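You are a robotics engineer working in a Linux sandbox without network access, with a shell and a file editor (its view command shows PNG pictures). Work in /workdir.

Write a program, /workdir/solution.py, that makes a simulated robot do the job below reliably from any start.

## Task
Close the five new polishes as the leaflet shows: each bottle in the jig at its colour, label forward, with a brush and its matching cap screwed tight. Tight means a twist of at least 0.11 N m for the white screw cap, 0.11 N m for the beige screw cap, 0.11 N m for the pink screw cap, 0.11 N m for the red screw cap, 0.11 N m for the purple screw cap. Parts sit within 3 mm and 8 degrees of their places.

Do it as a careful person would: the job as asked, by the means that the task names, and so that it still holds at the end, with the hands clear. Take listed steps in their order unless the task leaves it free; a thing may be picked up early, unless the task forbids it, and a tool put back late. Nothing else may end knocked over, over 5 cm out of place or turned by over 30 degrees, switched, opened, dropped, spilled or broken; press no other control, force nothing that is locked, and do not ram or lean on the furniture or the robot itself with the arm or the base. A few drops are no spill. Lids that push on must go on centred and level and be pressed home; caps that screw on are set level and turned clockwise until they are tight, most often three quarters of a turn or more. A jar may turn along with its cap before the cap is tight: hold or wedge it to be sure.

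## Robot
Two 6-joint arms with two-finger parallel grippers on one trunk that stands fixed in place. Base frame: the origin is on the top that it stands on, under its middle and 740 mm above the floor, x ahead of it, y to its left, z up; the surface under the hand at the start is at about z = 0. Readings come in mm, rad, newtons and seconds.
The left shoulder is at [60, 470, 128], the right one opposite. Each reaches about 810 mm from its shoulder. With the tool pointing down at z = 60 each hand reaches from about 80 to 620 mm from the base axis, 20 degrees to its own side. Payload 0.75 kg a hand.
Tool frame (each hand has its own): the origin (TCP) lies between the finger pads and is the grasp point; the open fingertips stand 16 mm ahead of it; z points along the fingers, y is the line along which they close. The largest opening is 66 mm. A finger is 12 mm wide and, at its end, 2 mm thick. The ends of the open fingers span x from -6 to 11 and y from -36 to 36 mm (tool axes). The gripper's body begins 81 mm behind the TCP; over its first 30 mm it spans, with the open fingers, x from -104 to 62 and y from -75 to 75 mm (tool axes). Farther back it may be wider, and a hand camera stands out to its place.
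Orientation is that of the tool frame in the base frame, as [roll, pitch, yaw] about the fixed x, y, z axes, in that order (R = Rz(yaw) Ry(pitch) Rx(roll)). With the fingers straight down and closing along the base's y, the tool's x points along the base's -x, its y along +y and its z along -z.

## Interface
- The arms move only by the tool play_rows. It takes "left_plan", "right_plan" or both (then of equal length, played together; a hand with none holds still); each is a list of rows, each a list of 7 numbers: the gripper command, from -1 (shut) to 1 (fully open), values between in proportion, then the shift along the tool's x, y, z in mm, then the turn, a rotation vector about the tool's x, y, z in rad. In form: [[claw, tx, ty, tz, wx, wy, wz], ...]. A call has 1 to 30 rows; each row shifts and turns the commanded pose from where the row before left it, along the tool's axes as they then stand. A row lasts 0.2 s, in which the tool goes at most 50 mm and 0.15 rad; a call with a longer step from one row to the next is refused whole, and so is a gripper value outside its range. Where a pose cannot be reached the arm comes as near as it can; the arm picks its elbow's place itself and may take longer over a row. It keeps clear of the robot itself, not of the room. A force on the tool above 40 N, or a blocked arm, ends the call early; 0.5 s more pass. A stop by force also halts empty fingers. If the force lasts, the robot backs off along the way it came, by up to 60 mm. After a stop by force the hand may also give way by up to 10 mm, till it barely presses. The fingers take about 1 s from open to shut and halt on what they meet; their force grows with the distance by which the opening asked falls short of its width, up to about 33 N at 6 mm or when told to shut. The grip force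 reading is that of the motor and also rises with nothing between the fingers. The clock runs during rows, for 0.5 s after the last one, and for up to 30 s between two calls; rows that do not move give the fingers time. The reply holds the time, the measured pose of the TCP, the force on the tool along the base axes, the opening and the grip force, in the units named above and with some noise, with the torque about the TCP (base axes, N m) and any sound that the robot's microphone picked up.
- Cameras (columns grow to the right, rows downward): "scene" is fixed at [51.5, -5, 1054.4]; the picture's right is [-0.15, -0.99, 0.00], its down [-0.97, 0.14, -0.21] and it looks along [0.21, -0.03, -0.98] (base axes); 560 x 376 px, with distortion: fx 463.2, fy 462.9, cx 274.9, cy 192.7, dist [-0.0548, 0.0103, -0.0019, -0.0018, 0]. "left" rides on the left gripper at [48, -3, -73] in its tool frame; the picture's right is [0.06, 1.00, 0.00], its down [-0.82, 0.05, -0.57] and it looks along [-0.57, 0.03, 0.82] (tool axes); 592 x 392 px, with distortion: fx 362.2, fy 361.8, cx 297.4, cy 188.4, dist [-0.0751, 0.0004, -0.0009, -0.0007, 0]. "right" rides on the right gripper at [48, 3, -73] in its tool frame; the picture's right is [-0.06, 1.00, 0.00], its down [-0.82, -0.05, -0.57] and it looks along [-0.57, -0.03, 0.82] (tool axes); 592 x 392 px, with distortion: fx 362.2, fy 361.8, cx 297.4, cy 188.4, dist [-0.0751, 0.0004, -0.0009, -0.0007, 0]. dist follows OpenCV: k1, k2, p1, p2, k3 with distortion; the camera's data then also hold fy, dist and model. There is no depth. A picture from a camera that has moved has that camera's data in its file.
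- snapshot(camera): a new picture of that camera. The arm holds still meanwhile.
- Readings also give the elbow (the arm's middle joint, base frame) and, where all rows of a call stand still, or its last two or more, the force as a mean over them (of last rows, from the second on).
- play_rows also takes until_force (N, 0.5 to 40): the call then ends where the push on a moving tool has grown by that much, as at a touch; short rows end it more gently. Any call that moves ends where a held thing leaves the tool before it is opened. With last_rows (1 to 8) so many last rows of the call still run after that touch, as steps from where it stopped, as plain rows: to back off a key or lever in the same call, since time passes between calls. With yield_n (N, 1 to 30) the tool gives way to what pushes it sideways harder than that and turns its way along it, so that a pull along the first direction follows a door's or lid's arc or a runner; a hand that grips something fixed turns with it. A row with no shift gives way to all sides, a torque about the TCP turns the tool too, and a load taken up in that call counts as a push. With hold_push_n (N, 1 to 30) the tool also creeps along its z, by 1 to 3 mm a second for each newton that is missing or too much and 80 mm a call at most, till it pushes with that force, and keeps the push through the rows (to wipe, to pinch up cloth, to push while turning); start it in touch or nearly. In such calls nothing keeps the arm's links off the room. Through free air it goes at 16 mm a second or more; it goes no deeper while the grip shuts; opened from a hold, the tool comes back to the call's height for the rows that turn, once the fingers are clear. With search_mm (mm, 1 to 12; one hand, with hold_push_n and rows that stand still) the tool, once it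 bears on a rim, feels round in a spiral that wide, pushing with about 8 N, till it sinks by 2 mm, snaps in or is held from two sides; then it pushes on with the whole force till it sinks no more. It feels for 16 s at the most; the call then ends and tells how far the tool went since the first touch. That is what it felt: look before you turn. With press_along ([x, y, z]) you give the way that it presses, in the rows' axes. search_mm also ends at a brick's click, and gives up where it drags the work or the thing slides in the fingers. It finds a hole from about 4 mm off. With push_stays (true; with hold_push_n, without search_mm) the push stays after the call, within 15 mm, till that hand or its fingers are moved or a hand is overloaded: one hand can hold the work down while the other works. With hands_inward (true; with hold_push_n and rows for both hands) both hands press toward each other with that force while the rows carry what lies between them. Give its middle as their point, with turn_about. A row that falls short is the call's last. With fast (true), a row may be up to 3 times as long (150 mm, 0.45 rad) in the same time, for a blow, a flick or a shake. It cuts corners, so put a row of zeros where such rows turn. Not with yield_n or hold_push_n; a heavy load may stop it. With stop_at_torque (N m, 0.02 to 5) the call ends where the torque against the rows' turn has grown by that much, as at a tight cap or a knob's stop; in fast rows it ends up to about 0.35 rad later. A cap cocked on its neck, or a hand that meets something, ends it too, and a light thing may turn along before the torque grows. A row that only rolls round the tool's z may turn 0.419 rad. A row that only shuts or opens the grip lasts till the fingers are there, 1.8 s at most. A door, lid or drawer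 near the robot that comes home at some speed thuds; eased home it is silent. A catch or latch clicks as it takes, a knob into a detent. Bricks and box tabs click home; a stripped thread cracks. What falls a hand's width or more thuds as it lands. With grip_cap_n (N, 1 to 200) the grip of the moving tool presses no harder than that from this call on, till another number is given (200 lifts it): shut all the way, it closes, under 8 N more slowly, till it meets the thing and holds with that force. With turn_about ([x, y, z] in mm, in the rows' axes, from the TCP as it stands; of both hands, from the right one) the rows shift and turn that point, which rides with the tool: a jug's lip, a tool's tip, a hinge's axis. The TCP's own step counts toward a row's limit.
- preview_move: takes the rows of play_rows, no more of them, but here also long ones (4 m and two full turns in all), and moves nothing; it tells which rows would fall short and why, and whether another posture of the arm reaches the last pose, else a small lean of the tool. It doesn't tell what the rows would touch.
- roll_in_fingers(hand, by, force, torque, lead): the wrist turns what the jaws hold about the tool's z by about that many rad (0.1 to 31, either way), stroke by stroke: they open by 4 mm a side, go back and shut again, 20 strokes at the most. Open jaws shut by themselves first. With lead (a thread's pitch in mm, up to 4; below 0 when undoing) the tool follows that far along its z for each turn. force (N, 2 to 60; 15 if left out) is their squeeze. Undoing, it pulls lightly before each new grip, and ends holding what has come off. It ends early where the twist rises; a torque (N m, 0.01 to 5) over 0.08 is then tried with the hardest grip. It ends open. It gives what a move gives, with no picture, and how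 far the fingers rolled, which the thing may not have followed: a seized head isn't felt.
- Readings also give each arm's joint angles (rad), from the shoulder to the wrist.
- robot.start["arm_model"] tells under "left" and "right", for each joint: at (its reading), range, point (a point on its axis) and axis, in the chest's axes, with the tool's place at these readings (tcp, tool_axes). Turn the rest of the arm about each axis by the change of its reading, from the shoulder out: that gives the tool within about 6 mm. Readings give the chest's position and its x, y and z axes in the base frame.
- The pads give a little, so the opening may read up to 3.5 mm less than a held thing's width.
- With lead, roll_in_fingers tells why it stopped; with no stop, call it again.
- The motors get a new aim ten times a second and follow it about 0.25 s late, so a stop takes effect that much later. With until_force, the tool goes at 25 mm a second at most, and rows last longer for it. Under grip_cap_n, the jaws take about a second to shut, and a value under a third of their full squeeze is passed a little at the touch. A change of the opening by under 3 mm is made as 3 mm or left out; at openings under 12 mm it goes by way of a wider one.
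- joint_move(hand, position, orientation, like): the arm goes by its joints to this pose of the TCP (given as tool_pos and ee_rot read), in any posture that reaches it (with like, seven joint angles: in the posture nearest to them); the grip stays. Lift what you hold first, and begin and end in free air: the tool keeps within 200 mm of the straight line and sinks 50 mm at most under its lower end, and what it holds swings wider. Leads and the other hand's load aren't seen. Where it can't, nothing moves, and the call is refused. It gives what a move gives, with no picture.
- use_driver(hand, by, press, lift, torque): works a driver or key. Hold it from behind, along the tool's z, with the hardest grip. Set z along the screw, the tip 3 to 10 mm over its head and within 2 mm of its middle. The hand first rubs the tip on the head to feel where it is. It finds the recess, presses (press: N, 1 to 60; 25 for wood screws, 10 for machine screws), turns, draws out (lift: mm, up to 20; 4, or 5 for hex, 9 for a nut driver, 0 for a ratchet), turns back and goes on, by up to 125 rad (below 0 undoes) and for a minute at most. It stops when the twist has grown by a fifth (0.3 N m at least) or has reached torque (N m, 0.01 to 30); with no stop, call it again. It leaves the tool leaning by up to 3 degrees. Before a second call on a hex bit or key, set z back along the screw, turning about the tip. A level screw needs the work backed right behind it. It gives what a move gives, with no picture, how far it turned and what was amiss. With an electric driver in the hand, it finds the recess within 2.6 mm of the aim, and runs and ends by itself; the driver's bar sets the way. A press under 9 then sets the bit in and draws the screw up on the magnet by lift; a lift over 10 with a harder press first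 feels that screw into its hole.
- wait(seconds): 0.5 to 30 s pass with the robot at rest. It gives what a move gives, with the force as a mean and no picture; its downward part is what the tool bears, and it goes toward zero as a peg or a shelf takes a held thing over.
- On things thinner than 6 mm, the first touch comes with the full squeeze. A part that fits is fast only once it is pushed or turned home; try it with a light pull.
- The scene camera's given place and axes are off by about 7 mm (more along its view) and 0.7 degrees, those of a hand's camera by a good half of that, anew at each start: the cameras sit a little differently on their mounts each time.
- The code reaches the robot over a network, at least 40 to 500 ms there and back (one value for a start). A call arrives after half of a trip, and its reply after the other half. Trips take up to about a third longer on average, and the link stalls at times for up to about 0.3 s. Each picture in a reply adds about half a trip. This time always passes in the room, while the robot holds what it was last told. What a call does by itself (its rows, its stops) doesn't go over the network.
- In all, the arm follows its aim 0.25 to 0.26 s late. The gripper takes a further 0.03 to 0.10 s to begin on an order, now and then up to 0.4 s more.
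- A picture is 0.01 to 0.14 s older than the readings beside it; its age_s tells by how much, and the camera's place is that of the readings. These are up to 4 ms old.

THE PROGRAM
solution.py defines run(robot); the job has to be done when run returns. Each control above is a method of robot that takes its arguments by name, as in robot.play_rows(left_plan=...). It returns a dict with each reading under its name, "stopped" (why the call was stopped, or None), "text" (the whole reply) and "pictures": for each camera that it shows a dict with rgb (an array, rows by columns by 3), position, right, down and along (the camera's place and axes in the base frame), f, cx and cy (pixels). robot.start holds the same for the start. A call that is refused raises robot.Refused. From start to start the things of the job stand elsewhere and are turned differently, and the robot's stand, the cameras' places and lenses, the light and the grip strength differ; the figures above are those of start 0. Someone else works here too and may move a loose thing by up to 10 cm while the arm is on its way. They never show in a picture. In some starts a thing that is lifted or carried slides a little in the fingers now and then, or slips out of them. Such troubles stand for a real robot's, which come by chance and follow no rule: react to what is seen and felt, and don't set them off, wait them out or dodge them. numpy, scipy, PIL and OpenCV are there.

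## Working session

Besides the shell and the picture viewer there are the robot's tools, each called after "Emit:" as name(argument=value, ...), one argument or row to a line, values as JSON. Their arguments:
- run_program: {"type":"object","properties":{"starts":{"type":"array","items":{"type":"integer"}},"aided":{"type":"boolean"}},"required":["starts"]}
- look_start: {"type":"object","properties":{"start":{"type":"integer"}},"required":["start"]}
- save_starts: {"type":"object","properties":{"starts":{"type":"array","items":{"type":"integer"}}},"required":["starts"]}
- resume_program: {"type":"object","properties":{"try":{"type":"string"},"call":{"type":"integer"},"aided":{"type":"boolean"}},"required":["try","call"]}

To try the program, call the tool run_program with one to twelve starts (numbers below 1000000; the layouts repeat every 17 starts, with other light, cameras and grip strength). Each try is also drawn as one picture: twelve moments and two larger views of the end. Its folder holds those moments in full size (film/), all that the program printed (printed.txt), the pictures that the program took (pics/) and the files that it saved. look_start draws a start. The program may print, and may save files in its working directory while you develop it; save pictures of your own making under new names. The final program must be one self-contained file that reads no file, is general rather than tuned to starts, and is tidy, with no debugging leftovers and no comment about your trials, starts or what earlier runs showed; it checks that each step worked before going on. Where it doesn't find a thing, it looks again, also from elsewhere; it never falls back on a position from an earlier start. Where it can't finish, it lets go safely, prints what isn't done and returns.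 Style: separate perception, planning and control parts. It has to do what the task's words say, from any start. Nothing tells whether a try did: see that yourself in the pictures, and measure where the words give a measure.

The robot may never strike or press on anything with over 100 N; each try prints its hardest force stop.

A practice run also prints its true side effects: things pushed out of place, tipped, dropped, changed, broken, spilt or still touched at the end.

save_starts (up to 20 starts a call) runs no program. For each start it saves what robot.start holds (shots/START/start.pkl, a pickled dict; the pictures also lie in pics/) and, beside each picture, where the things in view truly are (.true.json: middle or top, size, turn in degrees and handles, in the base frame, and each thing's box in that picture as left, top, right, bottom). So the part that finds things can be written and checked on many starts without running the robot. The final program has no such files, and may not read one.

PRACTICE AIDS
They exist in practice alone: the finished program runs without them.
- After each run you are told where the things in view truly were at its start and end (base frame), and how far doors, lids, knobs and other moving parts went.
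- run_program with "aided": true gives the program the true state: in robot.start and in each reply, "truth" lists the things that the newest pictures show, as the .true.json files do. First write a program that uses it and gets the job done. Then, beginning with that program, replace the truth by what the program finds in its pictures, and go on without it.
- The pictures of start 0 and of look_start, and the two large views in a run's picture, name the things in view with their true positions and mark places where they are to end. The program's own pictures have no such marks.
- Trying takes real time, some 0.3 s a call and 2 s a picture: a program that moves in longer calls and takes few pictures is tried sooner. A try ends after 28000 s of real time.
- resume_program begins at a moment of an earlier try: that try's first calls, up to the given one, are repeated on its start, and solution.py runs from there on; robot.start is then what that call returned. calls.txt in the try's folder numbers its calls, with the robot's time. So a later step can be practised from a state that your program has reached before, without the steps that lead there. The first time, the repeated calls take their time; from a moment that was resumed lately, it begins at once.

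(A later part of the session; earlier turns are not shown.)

```bash
cd /workdir/dev; wc -l src/*.py; cat src/a_geometry.py src/b_shapes.py
```

```text
  148 src/a_geometry.py
  137 src/b_shapes.py
  193 src/c_vision.py
  299 src/d_things.py
  114 src/e_space.py
  198 src/f_plan.py
  176 src/g_arm.py
  272 src/h_watch.py
  187 src/i_hands.py
   82 src/j_job.py
 1806 total
"""Close five nail polishes: bottles into the jig, brushes into the bottles, caps on and tight.

Lengths are in mm, angles in rad unless a name or a docstring says degrees. A pose is a 4 x 4 matrix.
"""
import functools
import itertools
from dataclasses import dataclass, field

import cv2
import numpy as np
from scipy.optimize import least_squares, lsq_linear
from scipy.spatial.transform import Rotation

# ======================================================================================================================
# Geometry and kinematics
# ======================================================================================================================

X, Y, Z = range(3)
UP = np.array([0.0, 0.0, 1.0])
HANDS = ("left", "right")
SHOULDER = {"left": np.array([60.0, 470.0, 128.0]), "right": np.array([60.0, -470.0, 128.0])}
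UPPER_ARM, FOREARM, WRIST_TO_TCP = np.array([59.55, 0.0, 300.0]), 300.0, 199.8
JOINT_RANGE = np.array([[-2.6, 2.6], [-1.6, 1.2], [0.3, 3.0], [-2.2, 2.2], [0.3, 2.17], [-3.0, 3.0]])


def shift(x=0.0, y=0.0, z=0.0):
    """Pose(s) that only translate."""
    offset = np.stack(np.broadcast_arrays(x, y, z), -1)
    pose = np.tile(np.eye(4), offset.shape[:-1] + (1, 1))
    pose[..., :3, 3] = offset
    return pose


def turn(axis, angle):
    """Pose(s) that only rotate about one axis."""
    pose = np.tile(np.eye(4), np.shape(angle) + (1, 1))
    i, j = (axis + 1) % 3, (axis + 2) % 3
    pose[..., i, i] = pose[..., j, j] = np.cos(angle)
    pose[..., j, i] = np.sin(angle)
    pose[..., i, j] = -np.sin(angle)
    return pose


def make_pose(axes, position):
    pose = shift(*np.moveaxis(np.asarray(position, float), -1, 0))
    pose[..., :3, :3] = axes
    return pose


def inverse(pose):
    return np.linalg.inv(pose)


def apply(pose, points):
    """Points (m, 3) carried by pose(s) (..., 4, 4)."""
    return np.atleast_2d(points) @ np.swapaxes(pose[..., :3, :3], -1, -2) + pose[..., None, :3, 3]


def nudge(pose, step):
    """The pose moved by step[:3] and turned about its own origin by the rotation vector step[3:]."""
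    return make_pose(Rotation.from_rotvec(step[3:]).as_matrix() @ pose[:3, :3], pose[:3, 3] + step[:3])


def gap(pose, origin):
    """The step that nudges origin onto pose."""
    spin = Rotation.from_matrix(pose[..., :3, :3] @ np.swapaxes(origin[..., :3, :3], -1, -2)).as_rotvec()
    return np.concatenate([pose[..., :3, 3] - origin[..., :3, 3], spin], -1)


def unit(vector):
    return vector / (np.linalg.norm(vector, axis=-1, keepdims=True) + 1e-9)


def bearing(vector):
    return np.arctan2(vector[..., Y], vector[..., X])


def grid(*axes):
    """All combinations of the given values, one flat array for each argument."""
    return [a.ravel() for a in np.meshgrid(*axes, indexing="ij")]


def attitude(heading, lean):
    """A tool that points down, its camera facing the heading, its fingers leaning that way by lean."""
    return turn(Z, heading) @ turn(Y, np.pi - np.asarray(lean))


def forward(hand, q):
    """Poses of the elbow and of the tool at joint angles (..., 6)."""
    elbow = shift(*SHOULDER[hand]) @ turn(Z, q[..., 0]) @ turn(Y, q[..., 1]) @ shift(*UPPER_ARM) @ turn(Y, q[..., 2])
    wrist = elbow @ shift(z=FOREARM) @ turn(Z, q[..., 3]) @ turn(Y, q[..., 4]) @ turn(Z, q[..., 5])
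    return elbow, wrist @ shift(z=WRIST_TO_TCP)


def backward(hand, tool):
    """Joint angles for tool pose(s), elbow up; not a number where the pose is too far."""
    wrist = tool[..., :3, 3] - WRIST_TO_TCP * tool[..., :3, Z] - SHOULDER[hand]
    upper, crank = np.linalg.norm(UPPER_ARM), np.arctan2(UPPER_ARM[X], UPPER_ARM[Z])
    cosine = ((wrist ** 2).sum(-1) - upper ** 2 - FOREARM ** 2) / (2 * upper * FOREARM)
    bend = np.arccos(np.where(np.abs(cosine) < 1, cosine, np.nan))
    q0, q2 = bearing(wrist), bend + crank
    q1 = (np.arctan2(np.hypot(wrist[..., X], wrist[..., Y]), wrist[..., Z]) - crank
          - np.arctan2(FOREARM * np.sin(bend), upper + FOREARM * np.cos(bend)))
    rest = turn(Y, -q1 - q2) @ turn(Z, -q0) @ tool
    return np.stack([q0, q1, q2, bearing(rest[..., Z]), np.arccos(np.clip(rest[..., Z, Z], -1, 1)),
                     np.arctan2(rest[..., Z, Y], -rest[..., Z, X])], -1)


def joint_room(q):
    """How far the angles stay inside their ranges; negative when they do not."""
    return np.nan_to_num(np.minimum(q - JOINT_RANGE[:, 0], JOINT_RANGE[:, 1] - q).min(-1), nan=-1.0)


def slack(q):
    """How far each joint trails its aim; the shoulder's friction grows with the load of the outstretched arm."""
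    reach = np.linalg.norm(UPPER_ARM) * np.sin(q[1] + np.arctan2(UPPER_ARM[X], UPPER_ARM[Z])) + FOREARM * np.sin(q[1] + q[2])
    return np.array([0.0015, 0.001 + 2.5e-5 * abs(reach), 0.005, 0.0015, 0.0015, 0.002])


class ArmModel:
    """Where an arm and its camera truly are at given motor readings, by errors that calibration finds."""

    # Expected sizes of the joints' offsets, the base's shift and turn, and the camera's shift and turn on its mount.
    SPREAD = np.array([0.012, 0.005, 0.005, 0.04, 0.035, 0.035, 6, 2.5, 1.2, 0.003, 0.003, 0.001,
                       3.5, 3, 3, 0.006, 0.006, 0.006])

    def __init__(self, hand, mount):
        self.hand, self.mount = hand, mount
        self.table_tints = []    # the colour that this arm's camera gives to the table, picture by picture
        self.mishaps = []        # tool poses at which this arm has failed
        self.set_errors(np.zeros(len(self.SPREAD)))

    def set_errors(self, errors):
        self.errors = errors
        self.base = nudge(shift(*SHOULDER[self.hand]), errors[6:12]) @ shift(*-SHOULDER[self.hand])
        self.lens = nudge(self.mount, errors[12:])

    def links(self, q):
        return [self.base @ pose for pose in forward(self.hand, q + self.errors[:6])]

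    def tool(self, q):
        return self.links(q)[1]

    def camera(self, q):
        return self.tool(q) @ self.lens

    def joints(self, tool):
        return backward(self.hand, inverse(self.base) @ tool) - self.errors[:6]


# ======================================================================================================================
# Shapes: what the things look like
# ======================================================================================================================

# A finger's sections from its tip back: z, least and greatest x, inner and outer face's distance from the gap.
FINGER = np.array([[16.5, -2, 8.5, 0, 2], [0, -9, 12, 2, 9], [-20, -17, 16, 4.5, 19], [-35, -24, 20, 6, 26],
                   [-50, -30, 29, 7, 30], [-60, -26, 25, 7, 30], [-70, -22, 21, 7, 30]])

# An outline is an array of edge samples. A row holds the point, the edge's direction, the normals of the two faces
# that meet there, and 1 where the surface is smooth, so that the edge shows only as a silhouette.
POINT, TANGENT, FACE_A, FACE_B, SMOOTH = slice(0, 3), slice(3, 6), slice(6, 9), slice(9, 12), 12


def edge(a, b, face_a, face_b, smooth=False, step=2.5):
    count = max(1, round(np.linalg.norm(b - a) / step))
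    points = a + (np.arange(count)[:, None] + 0.5) / count * (b - a)
    return np.c_[points, np.tile(np.r_[unit(b - a), face_a, face_b, smooth], (count, 1))]


def circle(radius, z, count=24):
    angle = np.arange(count) * 2 * np.pi / count
    return np.c_[radius * np.cos(angle), radius * np.sin(angle), np.full(count, float(z))]


def rectangle(half_x, half_y, z, rounding=0.0):
    """Corner points, anticlockwise."""
    angle = np.linspace(0, np.pi / 2, 4) if rounding else np.zeros(1)
    return np.array([[sx * (half_x - rounding) + rounding * np.cos(a + k * np.pi / 2),
                      sy * (half_y - rounding) + rounding * np.sin(a + k * np.pi / 2), z]
                     for k, (sx, sy) in enumerate([(1, 1), (-1, 1), (-1, -1), (1, -1)]) for a in angle])


def marking(corners, normal=UP, step=2.5):
    """A closed line on a flat face."""
    return np.vstack([edge(a, b, normal, normal, step=step) for a, b in zip(corners, np.roll(corners, -1, 0))])


def solid(rings, sharp, smooth_sides=True, step=2.5):
    """The edges of a body through these rings, from the bottom up; sharp lists the rings that show as creases."""
    rings = np.array(rings)
    sides = unit(np.cross(np.roll(rings, -1, 1)[:-1] - rings[:-1], rings[1:] - rings[:-1]))
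    faces = np.concatenate([np.broadcast_to(-UP, sides[:1].shape), sides, np.broadcast_to(UP, sides[:1].shape)])
    edges = []
    for i, k in np.ndindex(rings.shape[:2]):
        edges.append(edge(rings[i, k - 1], rings[i, k], faces[i, k - 1], faces[i + 1, k - 1], i not in sharp, step))
        if i:
            edges.append(edge(rings[i - 1, k], rings[i, k], faces[i, k - 1], faces[i, k], smooth_sides, step))
    return np.vstack(edges)


def facing(outline, eyes):
    """Which samples show to eye(s) given in the outline's frame."""
    a, b = (eyes @ outline[:, face].T > (outline[:, POINT] * outline[:, face]).sum(1) for face in (FACE_A, FACE_B))
    return np.where(outline[:, SMOOTH] > 0, a != b, a | b)


# The jig's frame lies on the table under its middle, x along the pockets, the colour dots on the side of -y.
JIG_SIZE = np.array([269.6, 71.8, 24.0])
POCKET_PITCH, POCKET_HALF = 54.0, 16.0
POCKETS = np.array([[(i - 2) * POCKET_PITCH, 6.0, 10.0] for i in range(5)])
DOTS = POCKETS * [1, 0, 0] + [0, -23.0, 24.35]
JIG = np.vstack([marking(rectangle(*JIG_SIZE[:2] / 2, JIG_SIZE[Z], 4), step=4)]
                + [marking(rectangle(POCKET_HALF, POCKET_HALF, JIG_SIZE[Z]) + pocket * [1, 1, 0]) for pocket in POCKETS]
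                + [marking(circle(6.8, 0, 18) + dot) for dot in DOTS])

# The rack's frame lies on the table under its middle, x along its holes; the board that bears it extends toward +y.
RACK_SIZE, BOARD_SIZE, BOARD_MIDDLE = np.array([183.0, 25.4, 53.0]), np.array([200.0, 170.0, 8.0]), np.array([0, 43.0, 0])
BOARD_TOP = BOARD_SIZE[Z]
HOLES = np.array([[(i - 2) * 37.0, 0.0, 12.5] for i in range(5)])
RACK = np.vstack([solid([rectangle(*RACK_SIZE[:2] / 2, z) for z in (BOARD_TOP, RACK_SIZE[Z])], [0, 1], False, step=4),
                  marking(rectangle(*BOARD_SIZE[:2] / 2, BOARD_TOP, 10) + BOARD_MIDDLE, step=10)])

# The leaflet's frame lies at the middle of its foot, x along it; the sheet leans back toward +y.
SHEET, SHEET_SIZE = turn(X, np.radians(60)) @ shift(y=153), np.array([420.0, 306.0])
LEAFLET = np.vstack([marking(apply(SHEET @ shift(y=y), rectangle(half_x, half_y, 0)), SHEET[:3, Z], step=8)
                     for half_x, half_y, y in ((210, 152, 0), (201, 64, -78), (67, 127, -15))])

# A part's frame lies at its lower end as it is to stand, z up. A bottle's label faces -y.
BOTTLE = np.vstack([
    solid([rectangle(12.2, 12.2, 5, 4), rectangle(12.2, 12.2, 33, 4), rectangle(6, 6, 36.5, 5)], [0, 1], step=2),
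    solid([rectangle(14, 14, 0, 4.5), rectangle(14, 14, 35, 4.5), rectangle(7, 7, 38, 6)], [0], step=2),
    solid([circle(6.2, 37.4), circle(6.2, 50.5)], [0, 1], step=2), marking(circle(4.3, 50.5))])
LABEL = shift(0, -14, 23.5) @ turn(X, np.pi / 2)
LABEL_PRINT = ((1, 10.4, 8.5, 0), (-0.8, 7.5, 1.8, 0), (-0.2, 8, 1.1, 5.7), (-0.2, 4, 1.1, -5.5))  # shade, half sizes, y
BRUSH_HEAD = solid([circle(5.7, 40.5), circle(5.7, 49.8), circle(4.8, 51)], [0, 2], step=1.2)
BRUSH = np.vstack([BRUSH_HEAD, solid([circle(r, z, 12) for r, z in ((1, 0), (1.7, 3), (1.7, 12.5), (1.7, 34.5), (3.7, 39.5))],
                                     [0, 2], step=2)])
CAP = solid([circle(r, z, 32) for r, z in ((10.9, 0), (10.9, 30.5), (9.7, 32))], [0, 2], step=2)


COLOURS = ("white", "beige", "pink", "red", "purple")    # in the order of the jig's pockets
WHITE = 0


@dataclass(frozen=True, eq=False)
class Kind:
    """What the parts of one kind have in common."""
    name: str
    outline: np.ndarray
    core: np.ndarray        # points behind which the part shows its colour
    square: bool
    sections: tuple         # its body from the bottom up: half width, lower and upper height
    rests: tuple            # the ways it can rest: its axis's angle from the vertical (degrees), its middle's height
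    pinches: tuple          # where to take it, best first: the height on it, and how far the fingertips go beyond
    leans: tuple            # the angles (degrees) between the fingers and its axis that may be used
    seat: float             # the height of its lower end over the table when it is set in its place
    entry: float            # how far above that it can first meet what takes it

    @property
    def height(self):
        return self.sections[-1][2]

    @property
    def width(self):
        return 2 * max(section[0] for section in self.sections)

    @property
    def middle(self):
        return shift(z=self.height / 2)


def core(radius, zs):
    return np.vstack([circle(radius, z, 4) for z in zs])


BOTTLES = Kind("bottle", BOTTLE, core(9, (8, 19, 30)), square=True, sections=((14, 0, 37), (6.3, 37, 51)),
               rests=((0, 25.5), (90, 14)), pinches=((27, 7), (29, 5)), leans=tuple(range(-50, 51, 10)),
               seat=10.0, entry=14.0)
BRUSHES = Kind("brush", BRUSH, core(2.5, (43, 48)), square=False, sections=((2, 0, 40.5), (5.7, 40.5, 51)),
               rests=((87, 4.8),), pinches=((47, 4), (48, 3), (45.5, 1)), leans=tuple(range(-95, 96, 5)),
               seat=20.5, entry=40.5)
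CAPS = Kind("cap", CAP, core(7, (5, 16, 27)), square=False, sections=((10.9, 0, 32),),
            rests=((0, 16), (90, 10.9), (72, 12)), pinches=((21, 5), (21, 3)), leans=tuple(range(-140, 141, 5)),
            seat=55.0, entry=16.5)
TIGHT_SEAT, THREAD_PITCH = 49.0, 3.0
```

```bash
cd /workdir/dev; cat src/g_arm.py
```

```text
# ======================================================================================================================
# Control: one arm
# ======================================================================================================================

class Setback(Exception):
    """A step did not go as planned; the job looks again and tries anew."""


class Arm:
    """Moves one hand to true poses, making up for the friction in its joints."""

    STIR = np.array([0.001, 0.003, 0.002, 0.002, 0.002, 0.003])     # smaller steps do not count as a joint's motion
    LEEWAYS = np.array([0.2, 0.2, 1.2, 0.014, 0.014, 0.014])      # shifts and turns that matter equally when steering
    TOUCH = 7.0                                                     # N; friction alone reads as less than this

    def __init__(self, robot, hand):
        self.robot, self.hand, self.reply = robot, hand, robot.start
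        self.model = ArmModel(hand, inverse(self.read_pose()) @ camera_pose(robot.start["pictures"][hand]))
        self.aim = self.q               # where the joints are told to be
        self.trend = np.zeros(6)        # the way each joint went last
        self.driven = np.zeros(6, bool)
        self.width = self.opening

    def read_pose(self):
        axes = Rotation.from_euler("xyz", self.reply[self.hand + "_ee_rot"]).as_matrix()
        return make_pose(axes, self.reply[self.hand + "_tool_pos"])

    @property
    def q(self):
        return backward(self.hand, self.read_pose())

    @property
    def pose(self):
        return self.model.tool(self.q)

    @property
    def opening(self):
        return self.reply[self.hand + "_opening"]

    @property
    def push(self):
        """The force in N with which the hand presses down."""
        return self.reply.get(self.hand + "_mean force", self.reply[self.hand + "_force"])[Z]

    @property
    def twist(self):
        """The torque in N m that the wrist exerts about the tool's axis."""
        return -float(np.dot(self.reply[self.hand + "_moment"], self.read_pose()[:3, Z]))

    def play(self, steps, rest=0, **options):
        """Play rows (shift and turn in the tool's axes) and some still ones; return why they stopped, if they did."""
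        claw = float(np.clip(self.width / 33 - 1, -1, 1))
        rows = [[claw, *map(float, step)] for step in list(steps) + [np.zeros(6)] * rest]
        for first in range(0, len(rows), 30):
            try:
                self.reply = self.robot.play_rows(**{self.hand + "_plan": rows[first:first + 30]}, **options)
            except self.robot.Refused as refusal:
                self.aim = self.q
                raise Setback(f"a move was refused: {refusal}") from None
            if self.reply["stopped"] or "out of reach" in self.reply["text"]:
                self.aim = self.q
                return self.reply["stopped"] or "out of reach"
        return None

    def command(self, aims, rest):
        """Send the joints' aims through these values, the first of which is the present one."""
        poses = forward(self.hand, np.array(aims))[1]
        steps = gap(inverse(poses[:-1]) @ poses[1:], np.eye(4))
        parts = np.ceil(np.maximum(np.linalg.norm(steps[:, :3], axis=1) / 49, np.linalg.norm(steps[:, 3:], axis=1) / 0.148))
        if parts.max() > 1:
            finer = [np.linspace(a, b, int(max(n, 1)) + 1)[1:] for a, b, n in zip(aims, aims[1:], parts)]
            return self.command([aims[0], *np.vstack(finer)], rest)
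        self.aim = aims[-1]
        stopped = self.play(steps, rest)
        if stopped:
            raise Setback(f"the {self.hand} arm was stopped: {stopped}")

    def drive(self, targets, rest):
        """Go through joint angles, each joint's aim leading it by as much as its friction takes."""
        if np.isnan(targets).any():
            raise Setback("a pose is out of reach")
        before, aims = self.q, [self.aim]
        lead, self.driven = self.aim - before, np.zeros(6, bool)
        for q in targets:
            moves = np.abs(q - before) > self.STIR
            self.trend, before = np.where(moves, np.sign(q - before), self.trend), np.where(moves, q, before)
            self.driven |= moves
            lead = np.where(self.driven, self.trend * slack(q), lead)
            aims.append(q + lead)
        self.command(aims, rest)

    def learn(self):
        """After a move through free air, take what friction does not explain for an offset of the joints."""
        q = self.q
        lead = self.aim - q
        self.aim = q + np.clip(lead + 0.7 * self.driven * (self.trend * slack(q) - lead), -slack(q), slack(q))

    def follow(self, path, rest=2):
        """Go through true tool poses in free air."""
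        self.drive(self.model.joints(np.asarray(path)), rest)
        self.learn()

    def steer(self, goal, point):
        """Step toward a goal so that a point of the tool gets to its place.

        Shoulder and elbow are hard to reverse by a known amount, so a slight tilt of the wrist is preferred to that.
        """
        q, exact = self.q, self.model.joints(goal)
        if not np.isnan(exact).any():
            effect = gap(self.model.tool(exact + 1e-4 * np.eye(6)) @ shift(*point), goal @ shift(*point)) / 1e-4
            effect, heavy = effect.T / self.LEEWAYS[:, None], self.trend * [0, 1, 1, 0, 0, 0]
            onward = lsq_linear(effect, effect @ (exact - q), (np.where(heavy > 0, 0, -1), np.where(heavy < 0, 0, 1)), "bvls")
            if onward.cost < 1.0:
                exact = q + onward.x
        self.drive([exact], rest=2)

    def offset(self, goal, point):
        """Where a point of the tool is, from its place in the goal."""
        return (apply(self.pose, point) - apply(goal, point))[0]

    def centre(self, goal, point, within):
        """Without changing its height, bring a point of the tool over its place in the goal."""
        level = shift(z=self.offset(goal, point)[Z]) @ goal
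        trail=[]
        for tries in range(5):
            offset = self.offset(level, point)
            trail.append(f"{np.hypot(*offset[:2]):.1f}/{offset[Z]:.1f}")
            if np.hypot(*offset[:2]) < within * (1 + tries / 5):
                break
            self.steer(level, point)
            self.learn()
        if len(trail)>1: say('   centre',*trail)

    def descend(self, goal, point, until=0.0, step=6.0):
        """Lower a point of the tool straight toward its place, till it is this high over it or borne; return its height."""
        level = height = self.offset(goal, point)[Z]
        trail=[]
        while height > until + 0.9 and height - level < (2.5 if self.push > self.TOUCH else 9):
            asked = max((height - until) / np.ceil((height - until) / step), 2)
            level -= asked
            self.steer(shift(z=level) @ goal, point)
            before, height = height, self.offset(goal, point)[Z]
            trail.append(f"{np.hypot(*self.offset(goal,point)[:2]):.1f}/{height:.1f}({height-level:+.1f},{self.push:.0f}N)")
            if before - height > asked / 2 and self.push < self.TOUCH:
                self.learn()
                level = height
        say('   descend',until,*trail,np.degrees(gap(goal,self.pose)[3:]).round(1))
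        return height

    def relax(self):
        """Stop pressing on whatever the hand touches."""
        self.command([self.aim, self.q], rest=2)

    def rise(self, height):
        """Go straight up, as far as the arm reaches."""
        path = line(self.pose, shift(z=height) @ self.pose, 10)
        reached = np.cumprod(joint_room(self.model.joints(path)) > -0.05).astype(bool)
        if reached.any():
            self.follow(path[reached])

    def jaws(self, width):
        if abs(width - self.width) > 0.5:
            self.width = width
            self.play([], rest=4)

    def snap(self):
        return View(self.robot.snapshot(camera=self.hand)["pictures"][self.hand], self.model, self.opening)

    def roll(self, angle, step, lead=0.0, rest=0, **options):
        """Turn about the tool's axis alone, advancing by the lead for each turn."""
        count = max(1, int(np.ceil(abs(angle) / step)))
        row = np.array([0, 0, lead / (2 * np.pi), 0, 0, 1]) * angle / count
        self.aim = backward(self.hand, forward(self.hand, self.aim)[1] @ shift(z=row[Z] * count) @ turn(Z, angle))
        return self.play([row] * count, rest, **options)
```

```bash
cd /workdir/dev; cat src/h_watch.py src/j_job.py
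```

```text
# ======================================================================================================================
# Control: moving about and looking
# ======================================================================================================================

SEEN = {BOTTLES: 0.6, BRUSHES: 0.55, CAPS: 0.7}     # the likeness from which a part counts as seen
OVER_ALL = box(shift(), (1200, 1400, 124))          # the space that loose parts may fill


class Robot:
    """Both arms, of which one works while the other waits at its side."""

    def __init__(self, robot, scene):
        self.scene = scene
        self.arms = [Arm(robot, hand) for hand in HANDS]
        self.waiting = set()

    def arm_of(self, model):
        return next(arm for arm in self.arms if arm.model is model)

    def nearest_first(self, point):
        return sorted(self.arms, key=lambda arm: np.linalg.norm(point[:2] - SHOULDER[arm.hand][:2]))

    def go(self, arm, goal, load=None, left_out=()):
        """Move a hand through free air; False if there is no free way."""
        body = np.vstack([hand_spheres(max(arm.opening, arm.width))] + ([] if load is None else [load]))
        path = route(arm.model, arm.pose, goal, body, self.scene.obstacles(*left_out))
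        if path is None:
            say('   no route',arm.hand,arm.pose[:3,3],goal[:3,3])
            return False
        self.waiting.discard(arm)
        arm.follow(path, rest=3)
        return True

    def park(self, arm):
        if arm not in self.waiting:
            if not self.go(arm, shift(250, 0.93 * SHOULDER[arm.hand][Y], 220) @ attitude(0, 0)):
                raise Setback(f"the {arm.hand} arm finds no way to its side")
            self.waiting.add(arm)

    def make_way(self, arm):
        for other in self.arms:
            if other is not arm:
                self.park(other)

    def usable(self, arm, tools):
        """Which of these poses an open hand may take to look from."""
        obstacles = self.scene.obstacles() + [OVER_ALL]
        return ((joint_room(arm.model.joints(tools)) > 0.12)
                & (clearance(arm.model, tools, hand_spheres(66), obstacles) > 12))

    def look_from(self, arm, tools):
        """A picture from the first of these poses that the arm can get to, or None."""
        for tool in tools[self.usable(arm, tools)][:3]:
            self.make_way(arm)
            if self.go(arm, tool):
                arm.jaws(66)
                return arm.snap()
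        return None

    def overview(self, point, arm=None, far=300):
        """A picture of the table around a point, or None."""
        for arm in [arm] if arm else self.nearest_first(point):
            outward = bearing(point - SHOULDER[arm.hand])
            view = self.look_from(arm, viewpoints(arm.model, point, outward + np.array([0, 0.6, -0.6, 1.5, -1.5]),
                                                  np.radians([-20, -10, 0, -30, 15]), [far, far - 50]))
            if view:
                return view
        return None


class Watch:
    """Keeps the scene true to the table by looking with the hand cameras."""

    SURVEY = ((330, 390), (330, 240), (330, 80), (220, 0), (110, 80), (110, 240), (220, 160), (200, 390))
    WIDER = ((420, 0), (420, 160), (450, 320), (400, 480), (20, 160), (20, 300), (240, 500))
    # Views of the jig: how far along it, the heading against the way from the shoulder, the lean (degrees), the range.
    CALIBRATION = ((-70, -70, -15, 200), (70, -70, 15, 240), (0, -35, 35, 220), (0, 0, -25, 300), (-70, 0, 0, 190),
                   (70, 10, -10, 190), (0, 35, 25, 260), (70, 70, -15, 200), (-70, 70, 15, 220), (0, 130, 0, 220))

    def __init__(self, robot, scene):
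        self.robot, self.scene = robot, scene
        self.sightings = []

    def sweep(self, places):
        """Pictures of these places, mirrored for the right arm."""
        views = [self.robot.overview(np.array([x, np.sign(SHOULDER[arm.hand][Y]) * y, 0.0]), arm)
                 for arm in self.robot.arms for x, y in places]
        return [view for view in views if view]

    def sight_jig(self, view):
        """Improve the calibration by a view, if the jig shows in it."""
        view.update()
        fit = find_jig(view, self.scene.jig)
        if fit:
            self.sightings.append((view, inverse(view.pose) @ fit.pose, fit.information))
            self.scene.jig, misfits = calibrate(self.sightings, fit.pose if self.scene.jig is None else self.scene.jig)
            say('  jig',view.model.hand,round(fit.quality,2),misfits[-1].round(1))

    def calibrate(self):
        for arm in self.robot.arms:
            side = np.sign(SHOULDER[arm.hand][Y])
            for along, heading, lean, far in self.CALIBRATION:
                target = apply(self.scene.jig, [along, 0, JIG_SIZE[Z]])[0]
                headings = bearing(target - SHOULDER[arm.hand]) + side * np.radians(heading) * np.array([1, 0.6])
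                view = self.robot.look_from(arm, viewpoints(arm.model, target, headings,
                                                            np.radians([lean, lean / 2, 0, 15, 30]), [far, far + 40]))
                if view:
                    self.sight_jig(view)
                    yield view
        while True:
            self.scene.jig, misfits = calibrate(self.sightings, self.scene.jig)
            if misfits.max() < 5:
                break
            say('  outlier',misfits.max())
            self.sightings.pop(np.argmax(misfits))
        say('CAL',{a.hand:a.model.errors.tolist() for a in self.robot.arms})
        if any(sum(view.model is arm.model for view, _, _ in self.sightings) < 5 for arm in self.robot.arms):
            raise Setback("the jig was not seen often enough to calibrate the arms")

    def map_scene(self):
        """Survey the table, calibrate both arms on the jig, and find all things."""
        scene, views = self.scene, []
        for places in (self.SURVEY, self.WIDER):
            views += self.sweep(places)
            for view in views:
                self.sight_jig(view)
            if scene.jig is not None:
                break
        else:
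            raise Setback("the jig was not found")
        for view in views:
            view.update()
        scene.leaflet = find_leaflet(views)
        views += list(self.calibrate())
        for view in views:
            view.update()
        scene.leaflet, scene.rack = find_leaflet(views), find_rack(views)
        if scene.leaflet is None or scene.rack is None:
            views += self.sweep(self.WIDER)
            scene.leaflet, scene.rack = find_leaflet(views), find_rack(views)
        if scene.leaflet is None or scene.rack is None:
            raise Setback("the leaflet or the brush rack was not found")
        for brush, hole in zip(scene.brushes, HOLES):
            brush.pose, brush.sunk = scene.rack @ shift(*hole), BRUSHES.entry
        for pair in zip(scene.bottles, scene.caps):
            self.recognise(views, pair)
        self.sightings.clear()
        for part in scene.parts:
            if part.pose is None:
                self.search(part, required=False)
        scene.no_room = [column(*part.middle[:2], 60, BOARD_TOP) for part in scene.bottles if part.pose is not None]
        scene.mapped = True
        say('MAP jig',scene.jig[:2,3],np.degrees(bearing(scene.jig[:3,X])),'leaflet',scene.leaflet[:2,3],'rack',scene.rack[:2,3])

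    def recognise(self, views, parts):
        """Look for parts of one colour in these views, wherever no other part is known to be."""
        others = [other.middle for other in self.scene.parts if other.pose is not None and other not in parts]
        spots = [spot for spot in colour_spots(views, parts[0].colour) if self.scene.is_open_ground(spot)]
        options = []
        for part in parts:
            fits = [(pose, like) for pose, like in (fit_part(views, part, spot) for spot in spots) if like > SEEN[part.kind]]
            options.append([(None, 0.0)] + [(pose, like) for pose, like in fits if all(
                np.linalg.norm((pose @ part.kind.middle)[:3, 3] - other) > 18 for other in others)])

        def worth(choice):
            middles = [(pose @ part.kind.middle)[:3, 3] for part, (pose, _) in zip(parts, choice) if pose is not None]
            apart = all(np.linalg.norm(a - b) > 18 for a, b in itertools.combinations(middles, 2))
            return apart * sum(like for _, like in choice)

        for part, (pose, like) in zip(parts, max(itertools.product(*options), key=worth)):
            if pose is not None:
                part.pose, part.sunk, part.views, part.oriented = pose, -1.0, [], False
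                say('  found',part,part.middle,round(like,2))
        return all(part.pose is not None for part in parts)

    def search(self, part, required=True):
        """Look for a part around where it was last seen, then all over the table."""
        near = [] if part.last is None else [part.last + [x, y, 0] for x, y in ((0, 0), (90, 0), (-90, 0), (0, 90), (0, -90))]
        everywhere = [np.array([x, side * y, 0.0]) for x, y in self.SURVEY + self.WIDER for side in (1, -1)]
        if part.last is not None:
            everywhere.sort(key=lambda point: np.linalg.norm(point - part.last))
        for point in near + everywhere:
            view = self.robot.overview(point * [1, 1, 0], far=260)
            if view and self.recognise([view], [part]):
                return
        if required:
            raise Setback(f"the {part} was not found")

    def lose(self, part):
        if part.pose is not None:
            say('  LOST',part,part.middle)
            part.last = part.middle
        part.pose, part.views, part.pocket, part.sunk, part.oriented = None, [], None, -1.0, False

    def follow_up(self, part, view):
        """Add a view to what is known of a loose part. False if the part is not where it was thought to be."""
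        views = best_views(part.views, part.middle, 3) + [view]
        if len(part.views) >= 2 or part.sunk > 0:
            pose, _ = refit(views, part, part.pose)
        else:
            pose, _ = fit_part(views, part, part.middle)
        alone, like = (None, 0.0) if pose is None else refit([view], part, pose, slide=1.5)
        say('  follow',part,len(part.views),None if pose is None else (gap(pose@part.kind.middle,part.pose@part.kind.middle)[:3],gap(alone,pose)*[1,1,1,57,57,57]),round(like,2))
        if like < SEEN[part.kind] or np.linalg.norm(gap(alone @ part.kind.middle, pose @ part.kind.middle)[:3]) > 2.5:
            return False
        part.pose = pose
        part.views.append(view)
        if part.kind is BRUSHES:
            part.oriented = True
        elif not part.oriented or len(part.views) <= 2:
            evidence = face_evidence(part, part.views, self.blinds(part))
            part.pose = telling_faces(part)[np.argmax(evidence)][0]
            part.oriented = np.diff(np.sort(evidence)[-2:])[0] > 1.35
            say('  evidence',part,evidence,part.oriented)
        return True

    def blinds(self, part):
        """What may hide a part from a camera."""
        return self.scene.furniture() + self.scene.bodies(part)

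    def observe(self, view, target):
        """Follow the target and the loose parts around it in a new view. False if one of them has been moved."""
        in_place = True
        for part in self.scene.parts:
            if part.pose is None or part.pocket is not None or part.kind is BRUSHES and part is not target:
                continue
            top = apply(part.pose, [0, 0, 0.6 * part.kind.height])
            plain = (view.shows(apply(part.pose, part.outline[:, POINT])).mean() > 0.9 and view.scale(part.middle) > 1.1
                     and unhidden(view.eye, top + circle(9, 0, 6), self.blinds(part)))
            if (part is target or plain) and not self.follow_up(part, view):
                if part is target or cover(view, part, part.pose)[1] < 0.2:
                    in_place = False
                    self.lose(part)
                    self.recognise([view], [part])
        return in_place

    def close_view(self, part):
        """A picture of a part from where it tells most that is not yet known, or None."""
        blinds, faces = self.blinds(part), []
        if not part.oriented and part.kind is not BRUSHES:
            evidence = face_evidence(part, part.views, blinds)
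            faces = [face for (_, face), known in zip(telling_faces(part), evidence) if known > -1.4]
        earlier = [unit(view.eye - part.middle) for view in part.views]
        top = apply(part.pose, [0, 0, (max(part.sunk, 0) + part.kind.height) / 2])[0]
        for arm in self.robot.nearest_first(top):
            tools = viewpoints(arm.model, top, np.arange(0, 6.28, np.pi / 8), np.radians([-25, -10, 5, 20, 30]), [165, 190, 220])
            tools = tools[self.robot.usable(arm, tools)]
            eyes = (tools @ arm.model.lens)[:, :3, 3]
            worth = [sum(legibility(part, eye, face, blinds) for face in faces)
                     + min([1.0] + [np.linalg.norm(unit(eye - top) - way) / 0.7 for way in earlier])
                     + 2.0 * unhidden(eye, top + circle(7, 0, 4), blinds) - np.linalg.norm(eye - top) / 150 for eye in eyes]
            effort = np.abs(arm.model.joints(tools) - arm.q).max(1)
            view = self.robot.look_from(arm, tools[np.argsort(0.06 * effort - np.array(worth))])
            if view:
                return view
        return None

    def study(self, part):
        """Look at a loose part until its pose, and which way round it is, are sure."""
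        for _ in range(6):
            if part.pose is None:
                self.search(part)
            if part.oriented and len(part.views) >= 2:
                return
            view = self.close_view(part)
            if view is None:
                break
            self.observe(view, part)
        part.views = []
        raise Setback(f"the {part} could not be made out")


# ======================================================================================================================
# The job
# ======================================================================================================================

class Job:
    """The leaflet's steps in their order: all bottles, all brushes, then the caps."""

    TRIES = 5

    def __init__(self, robot):
        self.scene = Scene()
        self.robot = Robot(robot, self.scene)
        self.watch = Watch(self.robot, self.scene)
        self.handling = Handling(self.robot, self.watch, self.scene)
        self.models = [arm.model for arm in self.robot.arms]

    def plan(self, parts, pocket):
        """The best next move that brings one of these parts to the pocket."""
        goal = self.scene.seat(parts[0].kind, pocket)
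        planners = [Planner(self.models, self.scene, part) for part in parts if part.pose is not None]
        moves = [move for move in (planner.move(goal) for planner in planners) if move]
        if not any(move.worth > 1.85 for move in moves):
            moves += [move for move in (planner.detour(goal) for planner in planners[:1]) if move]
        if not moves:
            raise Setback(f"no hand can bring the {parts[0]} to its place")
        return max(moves, key=lambda move: move.worth - 0.5 * (not move.final))

    def bring(self, parts, pocket):
        """One move of one of these parts toward the pocket."""
        handling = self.handling
        if handling.part is None:
            part = parts[0] if len(parts) == 1 or all(part.pose is None for part in parts) else self.plan(parts, pocket).part
            self.watch.study(part)
            self.move = self.plan([part], pocket)
            say('MOVE',part,pocket,self.move.model.hand,np.degrees(np.arcsin(np.clip(self.move.grip[Z,X],-1,1))).round(),np.degrees(np.arccos(-0.99999*self.move.grip[Z,Z])).round(),np.degrees(np.arccos(-0.99999*(part.pose@self.move.grip)[Z,Z])).round(),self.move.final,round(self.move.worth,1),part.middle)
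            handling.take(self.move)
        handling.set(self.move.goal, pocket if self.move.final else None)

    def persist(self, step, done):
        for _ in range(self.TRIES):
            if done():
                return
            try:
                step()
            except Setback as setback:
                pass
                say('SETBACK',setback)
                self.handling.recover()
        if not done():
            say('SKIP')
            if self.handling.part is not None:
                raise Setback("too many setbacks")

    def pockets(self, hand):
        """The pockets, those far from this arm first."""
        return sorted(range(5), key=lambda i: -np.linalg.norm(self.scene.seat(BOTTLES, i)[:2, 3] - SHOULDER[hand][:2]))

    def work(self):
        scene = self.scene
        self.watch.map_scene()
        for pocket in self.pockets("left"):
            bottle = scene.bottles[pocket]
            self.persist(lambda: self.bring([bottle], pocket), lambda: bottle.pocket is not None)
        for pocket in [i for i in self.pockets("right") if scene.bottles[i].pocket is not None]:
            self.persist(lambda: self.bring([brush for brush in scene.brushes if brush.pocket is None], pocket),
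                         lambda: any(brush.pocket == pocket for brush in scene.brushes))
        for pocket in [i for i in self.pockets("right") if any(brush.pocket == i for brush in scene.brushes)]:
            cap = scene.caps[pocket]
            self.persist(lambda: self.bring([cap], pocket) if cap.pocket is None else self.handling.screw(cap), lambda: cap.tight)


def run(robot):
    job = Job(robot)
    try:
        job.work()
    except Setback as setback:
        print("not finished:", setback)
        say('GIVE UP',setback)
    for arm in job.robot.arms:
        job.robot.park(arm)
```

```bash
cd /workdir/dev; cat src/i_hands.py
```

```text
# ======================================================================================================================
# Control: taking, setting and screwing
# ======================================================================================================================

def receiver(kind, pocket):
    """The outline, in the jig's frame, of what takes a part of this kind at a pocket."""
    def placed(outline, sunk, seat):
        return outline[outline[:, Z] > sunk] + np.r_[POCKETS[pocket, :2], seat, np.zeros(10)]

    if kind is BOTTLES:
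        return JIG
    neck = placed(BOTTLE, 30, BOTTLES.seat)
    return neck if kind is BRUSHES else np.vstack([neck, placed(BRUSH, BRUSHES.entry, BRUSHES.seat)])


class Handling:
    """What the hands do with the parts."""

    def __init__(self, robot, watch, scene):
        self.robot, self.watch, self.scene = robot, watch, scene
        self.arm = self.part = self.hold = None     # the working arm, what it holds, and that part's pose in the tool

    def has_grip(self, arm, kind):
        return -3.8 < arm.opening - kind.width < 1.5

    def take(self, move):
        part, kind, arm = move.part, move.part.kind, self.robot.arm_of(move.model)
        self.robot.make_way(arm)
        self.arm = arm
        if not self.robot.go(arm, shift(z=STANDOFF) @ part.pose @ move.grip):
            raise Setback(f"there is no free way to the {part}")
        arm.jaws(kind.width + LEEWAY)
        pinch = (PAD, 0, TIP - 5)
        for height in (STANDOFF, 24):
            if height < STANDOFF:
                arm.descend(part.pose @ move.grip, pinch, height, step=12)
            before = part.pose
            if not self.watch.observe(arm.snap(), part) or np.abs(gap(part.pose, before)[3:]).max() > 0.4:
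                raise Setback(f"something was moved near the {part}")
        goal = part.pose @ move.grip
        arm.model.mishaps.append(goal)
        arm.centre(goal, pinch, 1.5)
        if arm.descend(goal, pinch) > 3:
            raise Setback(f"the hand does not get down to the {part}")
        arm.centre(goal, pinch, 1.2)
        arm.jaws(0)
        say('  gripped',part,arm.opening,gap(arm.pose,goal)*[1,1,1,57,57,57])
        if not self.has_grip(arm, kind):
            arm.jaws(kind.width + LEEWAY)
            part.views = []
            raise Setback(f"the fingers missed the {part}")
        arm.model.mishaps.pop()
        at_pinch = shift(z=kind.pinches[0][0])
        planned, found = inverse(move.grip) @ at_pinch, inverse(arm.pose) @ part.pose @ at_pinch
        self.part, self.hold = part, nudge(planned, gap(found, planned) * [1, 0, 1, 0, 1, 0]) @ inverse(at_pinch)
        depth = max(part.sunk, 0)
        self.watch.lose(part)
        arm.rise(max(depth + 14, 30))
        self.hold = self.check_hold(arm.snap())

    def check_hold(self, view):
        """Make sure that the part is still in the fingers, and see how it sits there."""
        part = self.part
        if not self.has_grip(self.arm, part.kind):
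            raise Setback(f"the {part} slipped out of the fingers")
        hold, like, slid = fit_held(view, part, self.hold)
        at=shift(z=part.kind.pinches[0][0])
        say('  HOLD',part,gap(hold@at,self.hold@at)*[1,1,1,57,57,57],round(like,2),self.hold[:3].ravel().round(4).tolist())
        if slid:
            say('  SLID')
            self.hold = hold
        view.hide(silhouette(view, part, view.tool @ hold))
        return hold

    def aim(self, view, goal, pocket):
        """The goal as the picture shows it."""
        if pocket is None:
            return goal
        fit = fit_outline([view], receiver(self.part.kind, pocket), self.scene.jig,
                          trust([1.0, 1.0, 0.4, 0.02, 0.02, 0.02]), (5, 3, 2, 1.3))
        say('  AIM',gap(fit.pose,self.scene.jig)[:3],round(fit.quality,2),round(fit.shown,2))
        if fit.quality < 0.35:
            return goal
        return shift(*gap(fit.pose, self.scene.jig)[:2]) @ goal

    def set(self, goal, pocket):
        """Set the held part at the goal: in its place at a pocket or, with none, on the table."""
        arm, part, kind = self.arm, self.part, self.part.kind
        entry = 0.0 if pocket is None else kind.entry
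        goals = twins(kind, goal)
        worth = ease(arm.model, goals @ inverse(self.hold), kind, self.scene.obstacles())
        goal, high = goals[np.argmax(worth)], max(STANDOFF, entry + 14)
        if not np.isfinite(worth.max()) or not self.robot.go(arm, shift(z=high) @ goal @ inverse(self.hold),
                                                             held_spheres(kind, self.hold)):
            raise Setback(f"there is no free way for the {part}")
        for height in (entry + 12, entry + 4, entry + 4):
            view = arm.snap()
            hold = self.check_hold(view)
            tool, foot = self.aim(view, goal, pocket) @ inverse(hold), hold[:3, 3]
            offset = arm.offset(tool, foot)
            say('  over',height,offset)
            if np.hypot(*offset[:2]) < 0.8 and offset[Z] < entry + 6:
                break
            arm.descend(tool, foot, height, step=9 if height > entry + 4 else 5)
            arm.centre(tool, foot, 0.7 if height < entry + 12 else 1.5)
        left = arm.descend(tool, foot)
        if left > 3.5:
            arm.relax()
            arm.rise(entry + 12 - left)
            raise Setback(f"the {part} does not go in")
        arm.relax()
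        arm.jaws(kind.width + LEEWAY)
        part.pose, part.pocket, part.oriented = goal, pocket, pocket is not None
        part.sunk = -1.0 if pocket is None or kind is CAPS else entry
        self.part = None
        arm.rise(STANDOFF)
        if pocket is not None:
            self.check_seat(part, arm.snap())

    def check_seat(self, part, view):
        pose, like = refit([view], part, part.pose, slide=2.0, tilt=3.0)
        at=shift(z=(max(part.sunk,0)+part.kind.height)/2)
        say('  SEAT',part,gap(pose@at,part.pose@at)*[1,1,1,57,57,57],round(like,2))

    def screw(self, cap):
        """Turn a cap that has been set on its bottle until it is tight."""
        seat = self.scene.seat(CAPS, cap.pocket)
        sweeps = [(arm, *screwing_sweep(arm.model, seat, self.scene.obstacles(cap))) for arm in self.robot.nearest_first(seat[:3, 3])]
        arm, start, span = max(sweeps, key=lambda sweep: sweep[2] + 0.3 * (sweep[0] is self.arm and sweep[2] > 0
                                                                          and sweep[0].model.joints(sweep[1])[2] > 0.7))
        if span < 0.5:
            raise Setback(f"no hand can turn the {cap}")
        self.robot.make_way(arm)
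        self.arm = arm
        if not self.robot.go(arm, shift(z=STANDOFF) @ start):
            raise Setback(f"there is no free way to the {cap}")
        arm.jaws(CAPS.width + LEEWAY + 2)
        self.check_seat(cap, arm.snap())
        turned, snug, pinch = 0.0, False, (0, 0, TIP - 5)
        arm.descend(start, pinch, 16, step=10)
        arm.centre(start, pinch, 1.0)
        for stroke in range(int(3.2 * 2 * np.pi / span) + 2):
            arm.descend(start, pinch, 1.5 - min(turned * THREAD_PITCH / (2 * np.pi), CAPS.seat - TIGHT_SEAT))
            arm.centre(start, pinch, 1.2 if stroke else 0.8)
            arm.jaws(0)
            if not self.has_grip(arm, CAPS):
                raise Setback(f"the fingers missed the {cap}")
            begin = arm.q[5]
            snug = snug or arm.roll(span, 0.12, THREAD_PITCH, stop_at_torque=0.1) is not None
            say('  stroke',arm.hand,round(arm.q[5]-begin,2),arm.pose[:3,3]-start[:3,3],round(arm.twist,2),arm.reply[arm.hand+'_force'],arm.opening,snug)
            if snug:
                cap.tight = self.tighten(arm, begin + span + 0.1)
            turned += arm.q[5] - begin
            arm.jaws(CAPS.width + LEEWAY + 2)
            if cap.tight:
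                break
            arm.roll(begin - arm.q[5], 0.4, rest=1)
        say('  SCREWED',cap,cap.tight,round(turned/6.283,2))
        cap.pose = shift(z=TIGHT_SEAT - CAPS.seat) @ seat
        arm.rise(STANDOFF)
        self.check_seat(cap, arm.snap())
        if not cap.tight:
            raise Setback(f"the {cap} does not get tight")

    def tighten(self, arm, limit):
        """Turn on in small steps, up to this angle of the wrist; True once the twist is well over what is asked."""
        twists, best = [0.0] * 3, 0.0
        while arm.q[5] < limit and len(twists) < 21 and best < 0.2:
            arm.roll(0.05, 0.05, THREAD_PITCH, rest=1)
            twists.append(arm.twist)
            best = max(best, np.mean(twists[-3:]))
        say('   creep',np.array(twists[3:]))
        return best >= (0.2 if len(twists) < 21 else 0.16)

    def recover(self):
        """After a setback, get the working hand clear."""
        arm, part = self.arm, self.part
        if arm is None:
            return
        if part is not None and not self.has_grip(arm, part.kind):
            part.last, self.part = arm.pose[:3, 3], None
        if self.part is None and arm.width < 1:
            arm.jaws(arm.opening + LEEWAY + 2)
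        if arm.pose[Z, 3] < 125:
            arm.rise(125 - arm.pose[Z, 3])
```

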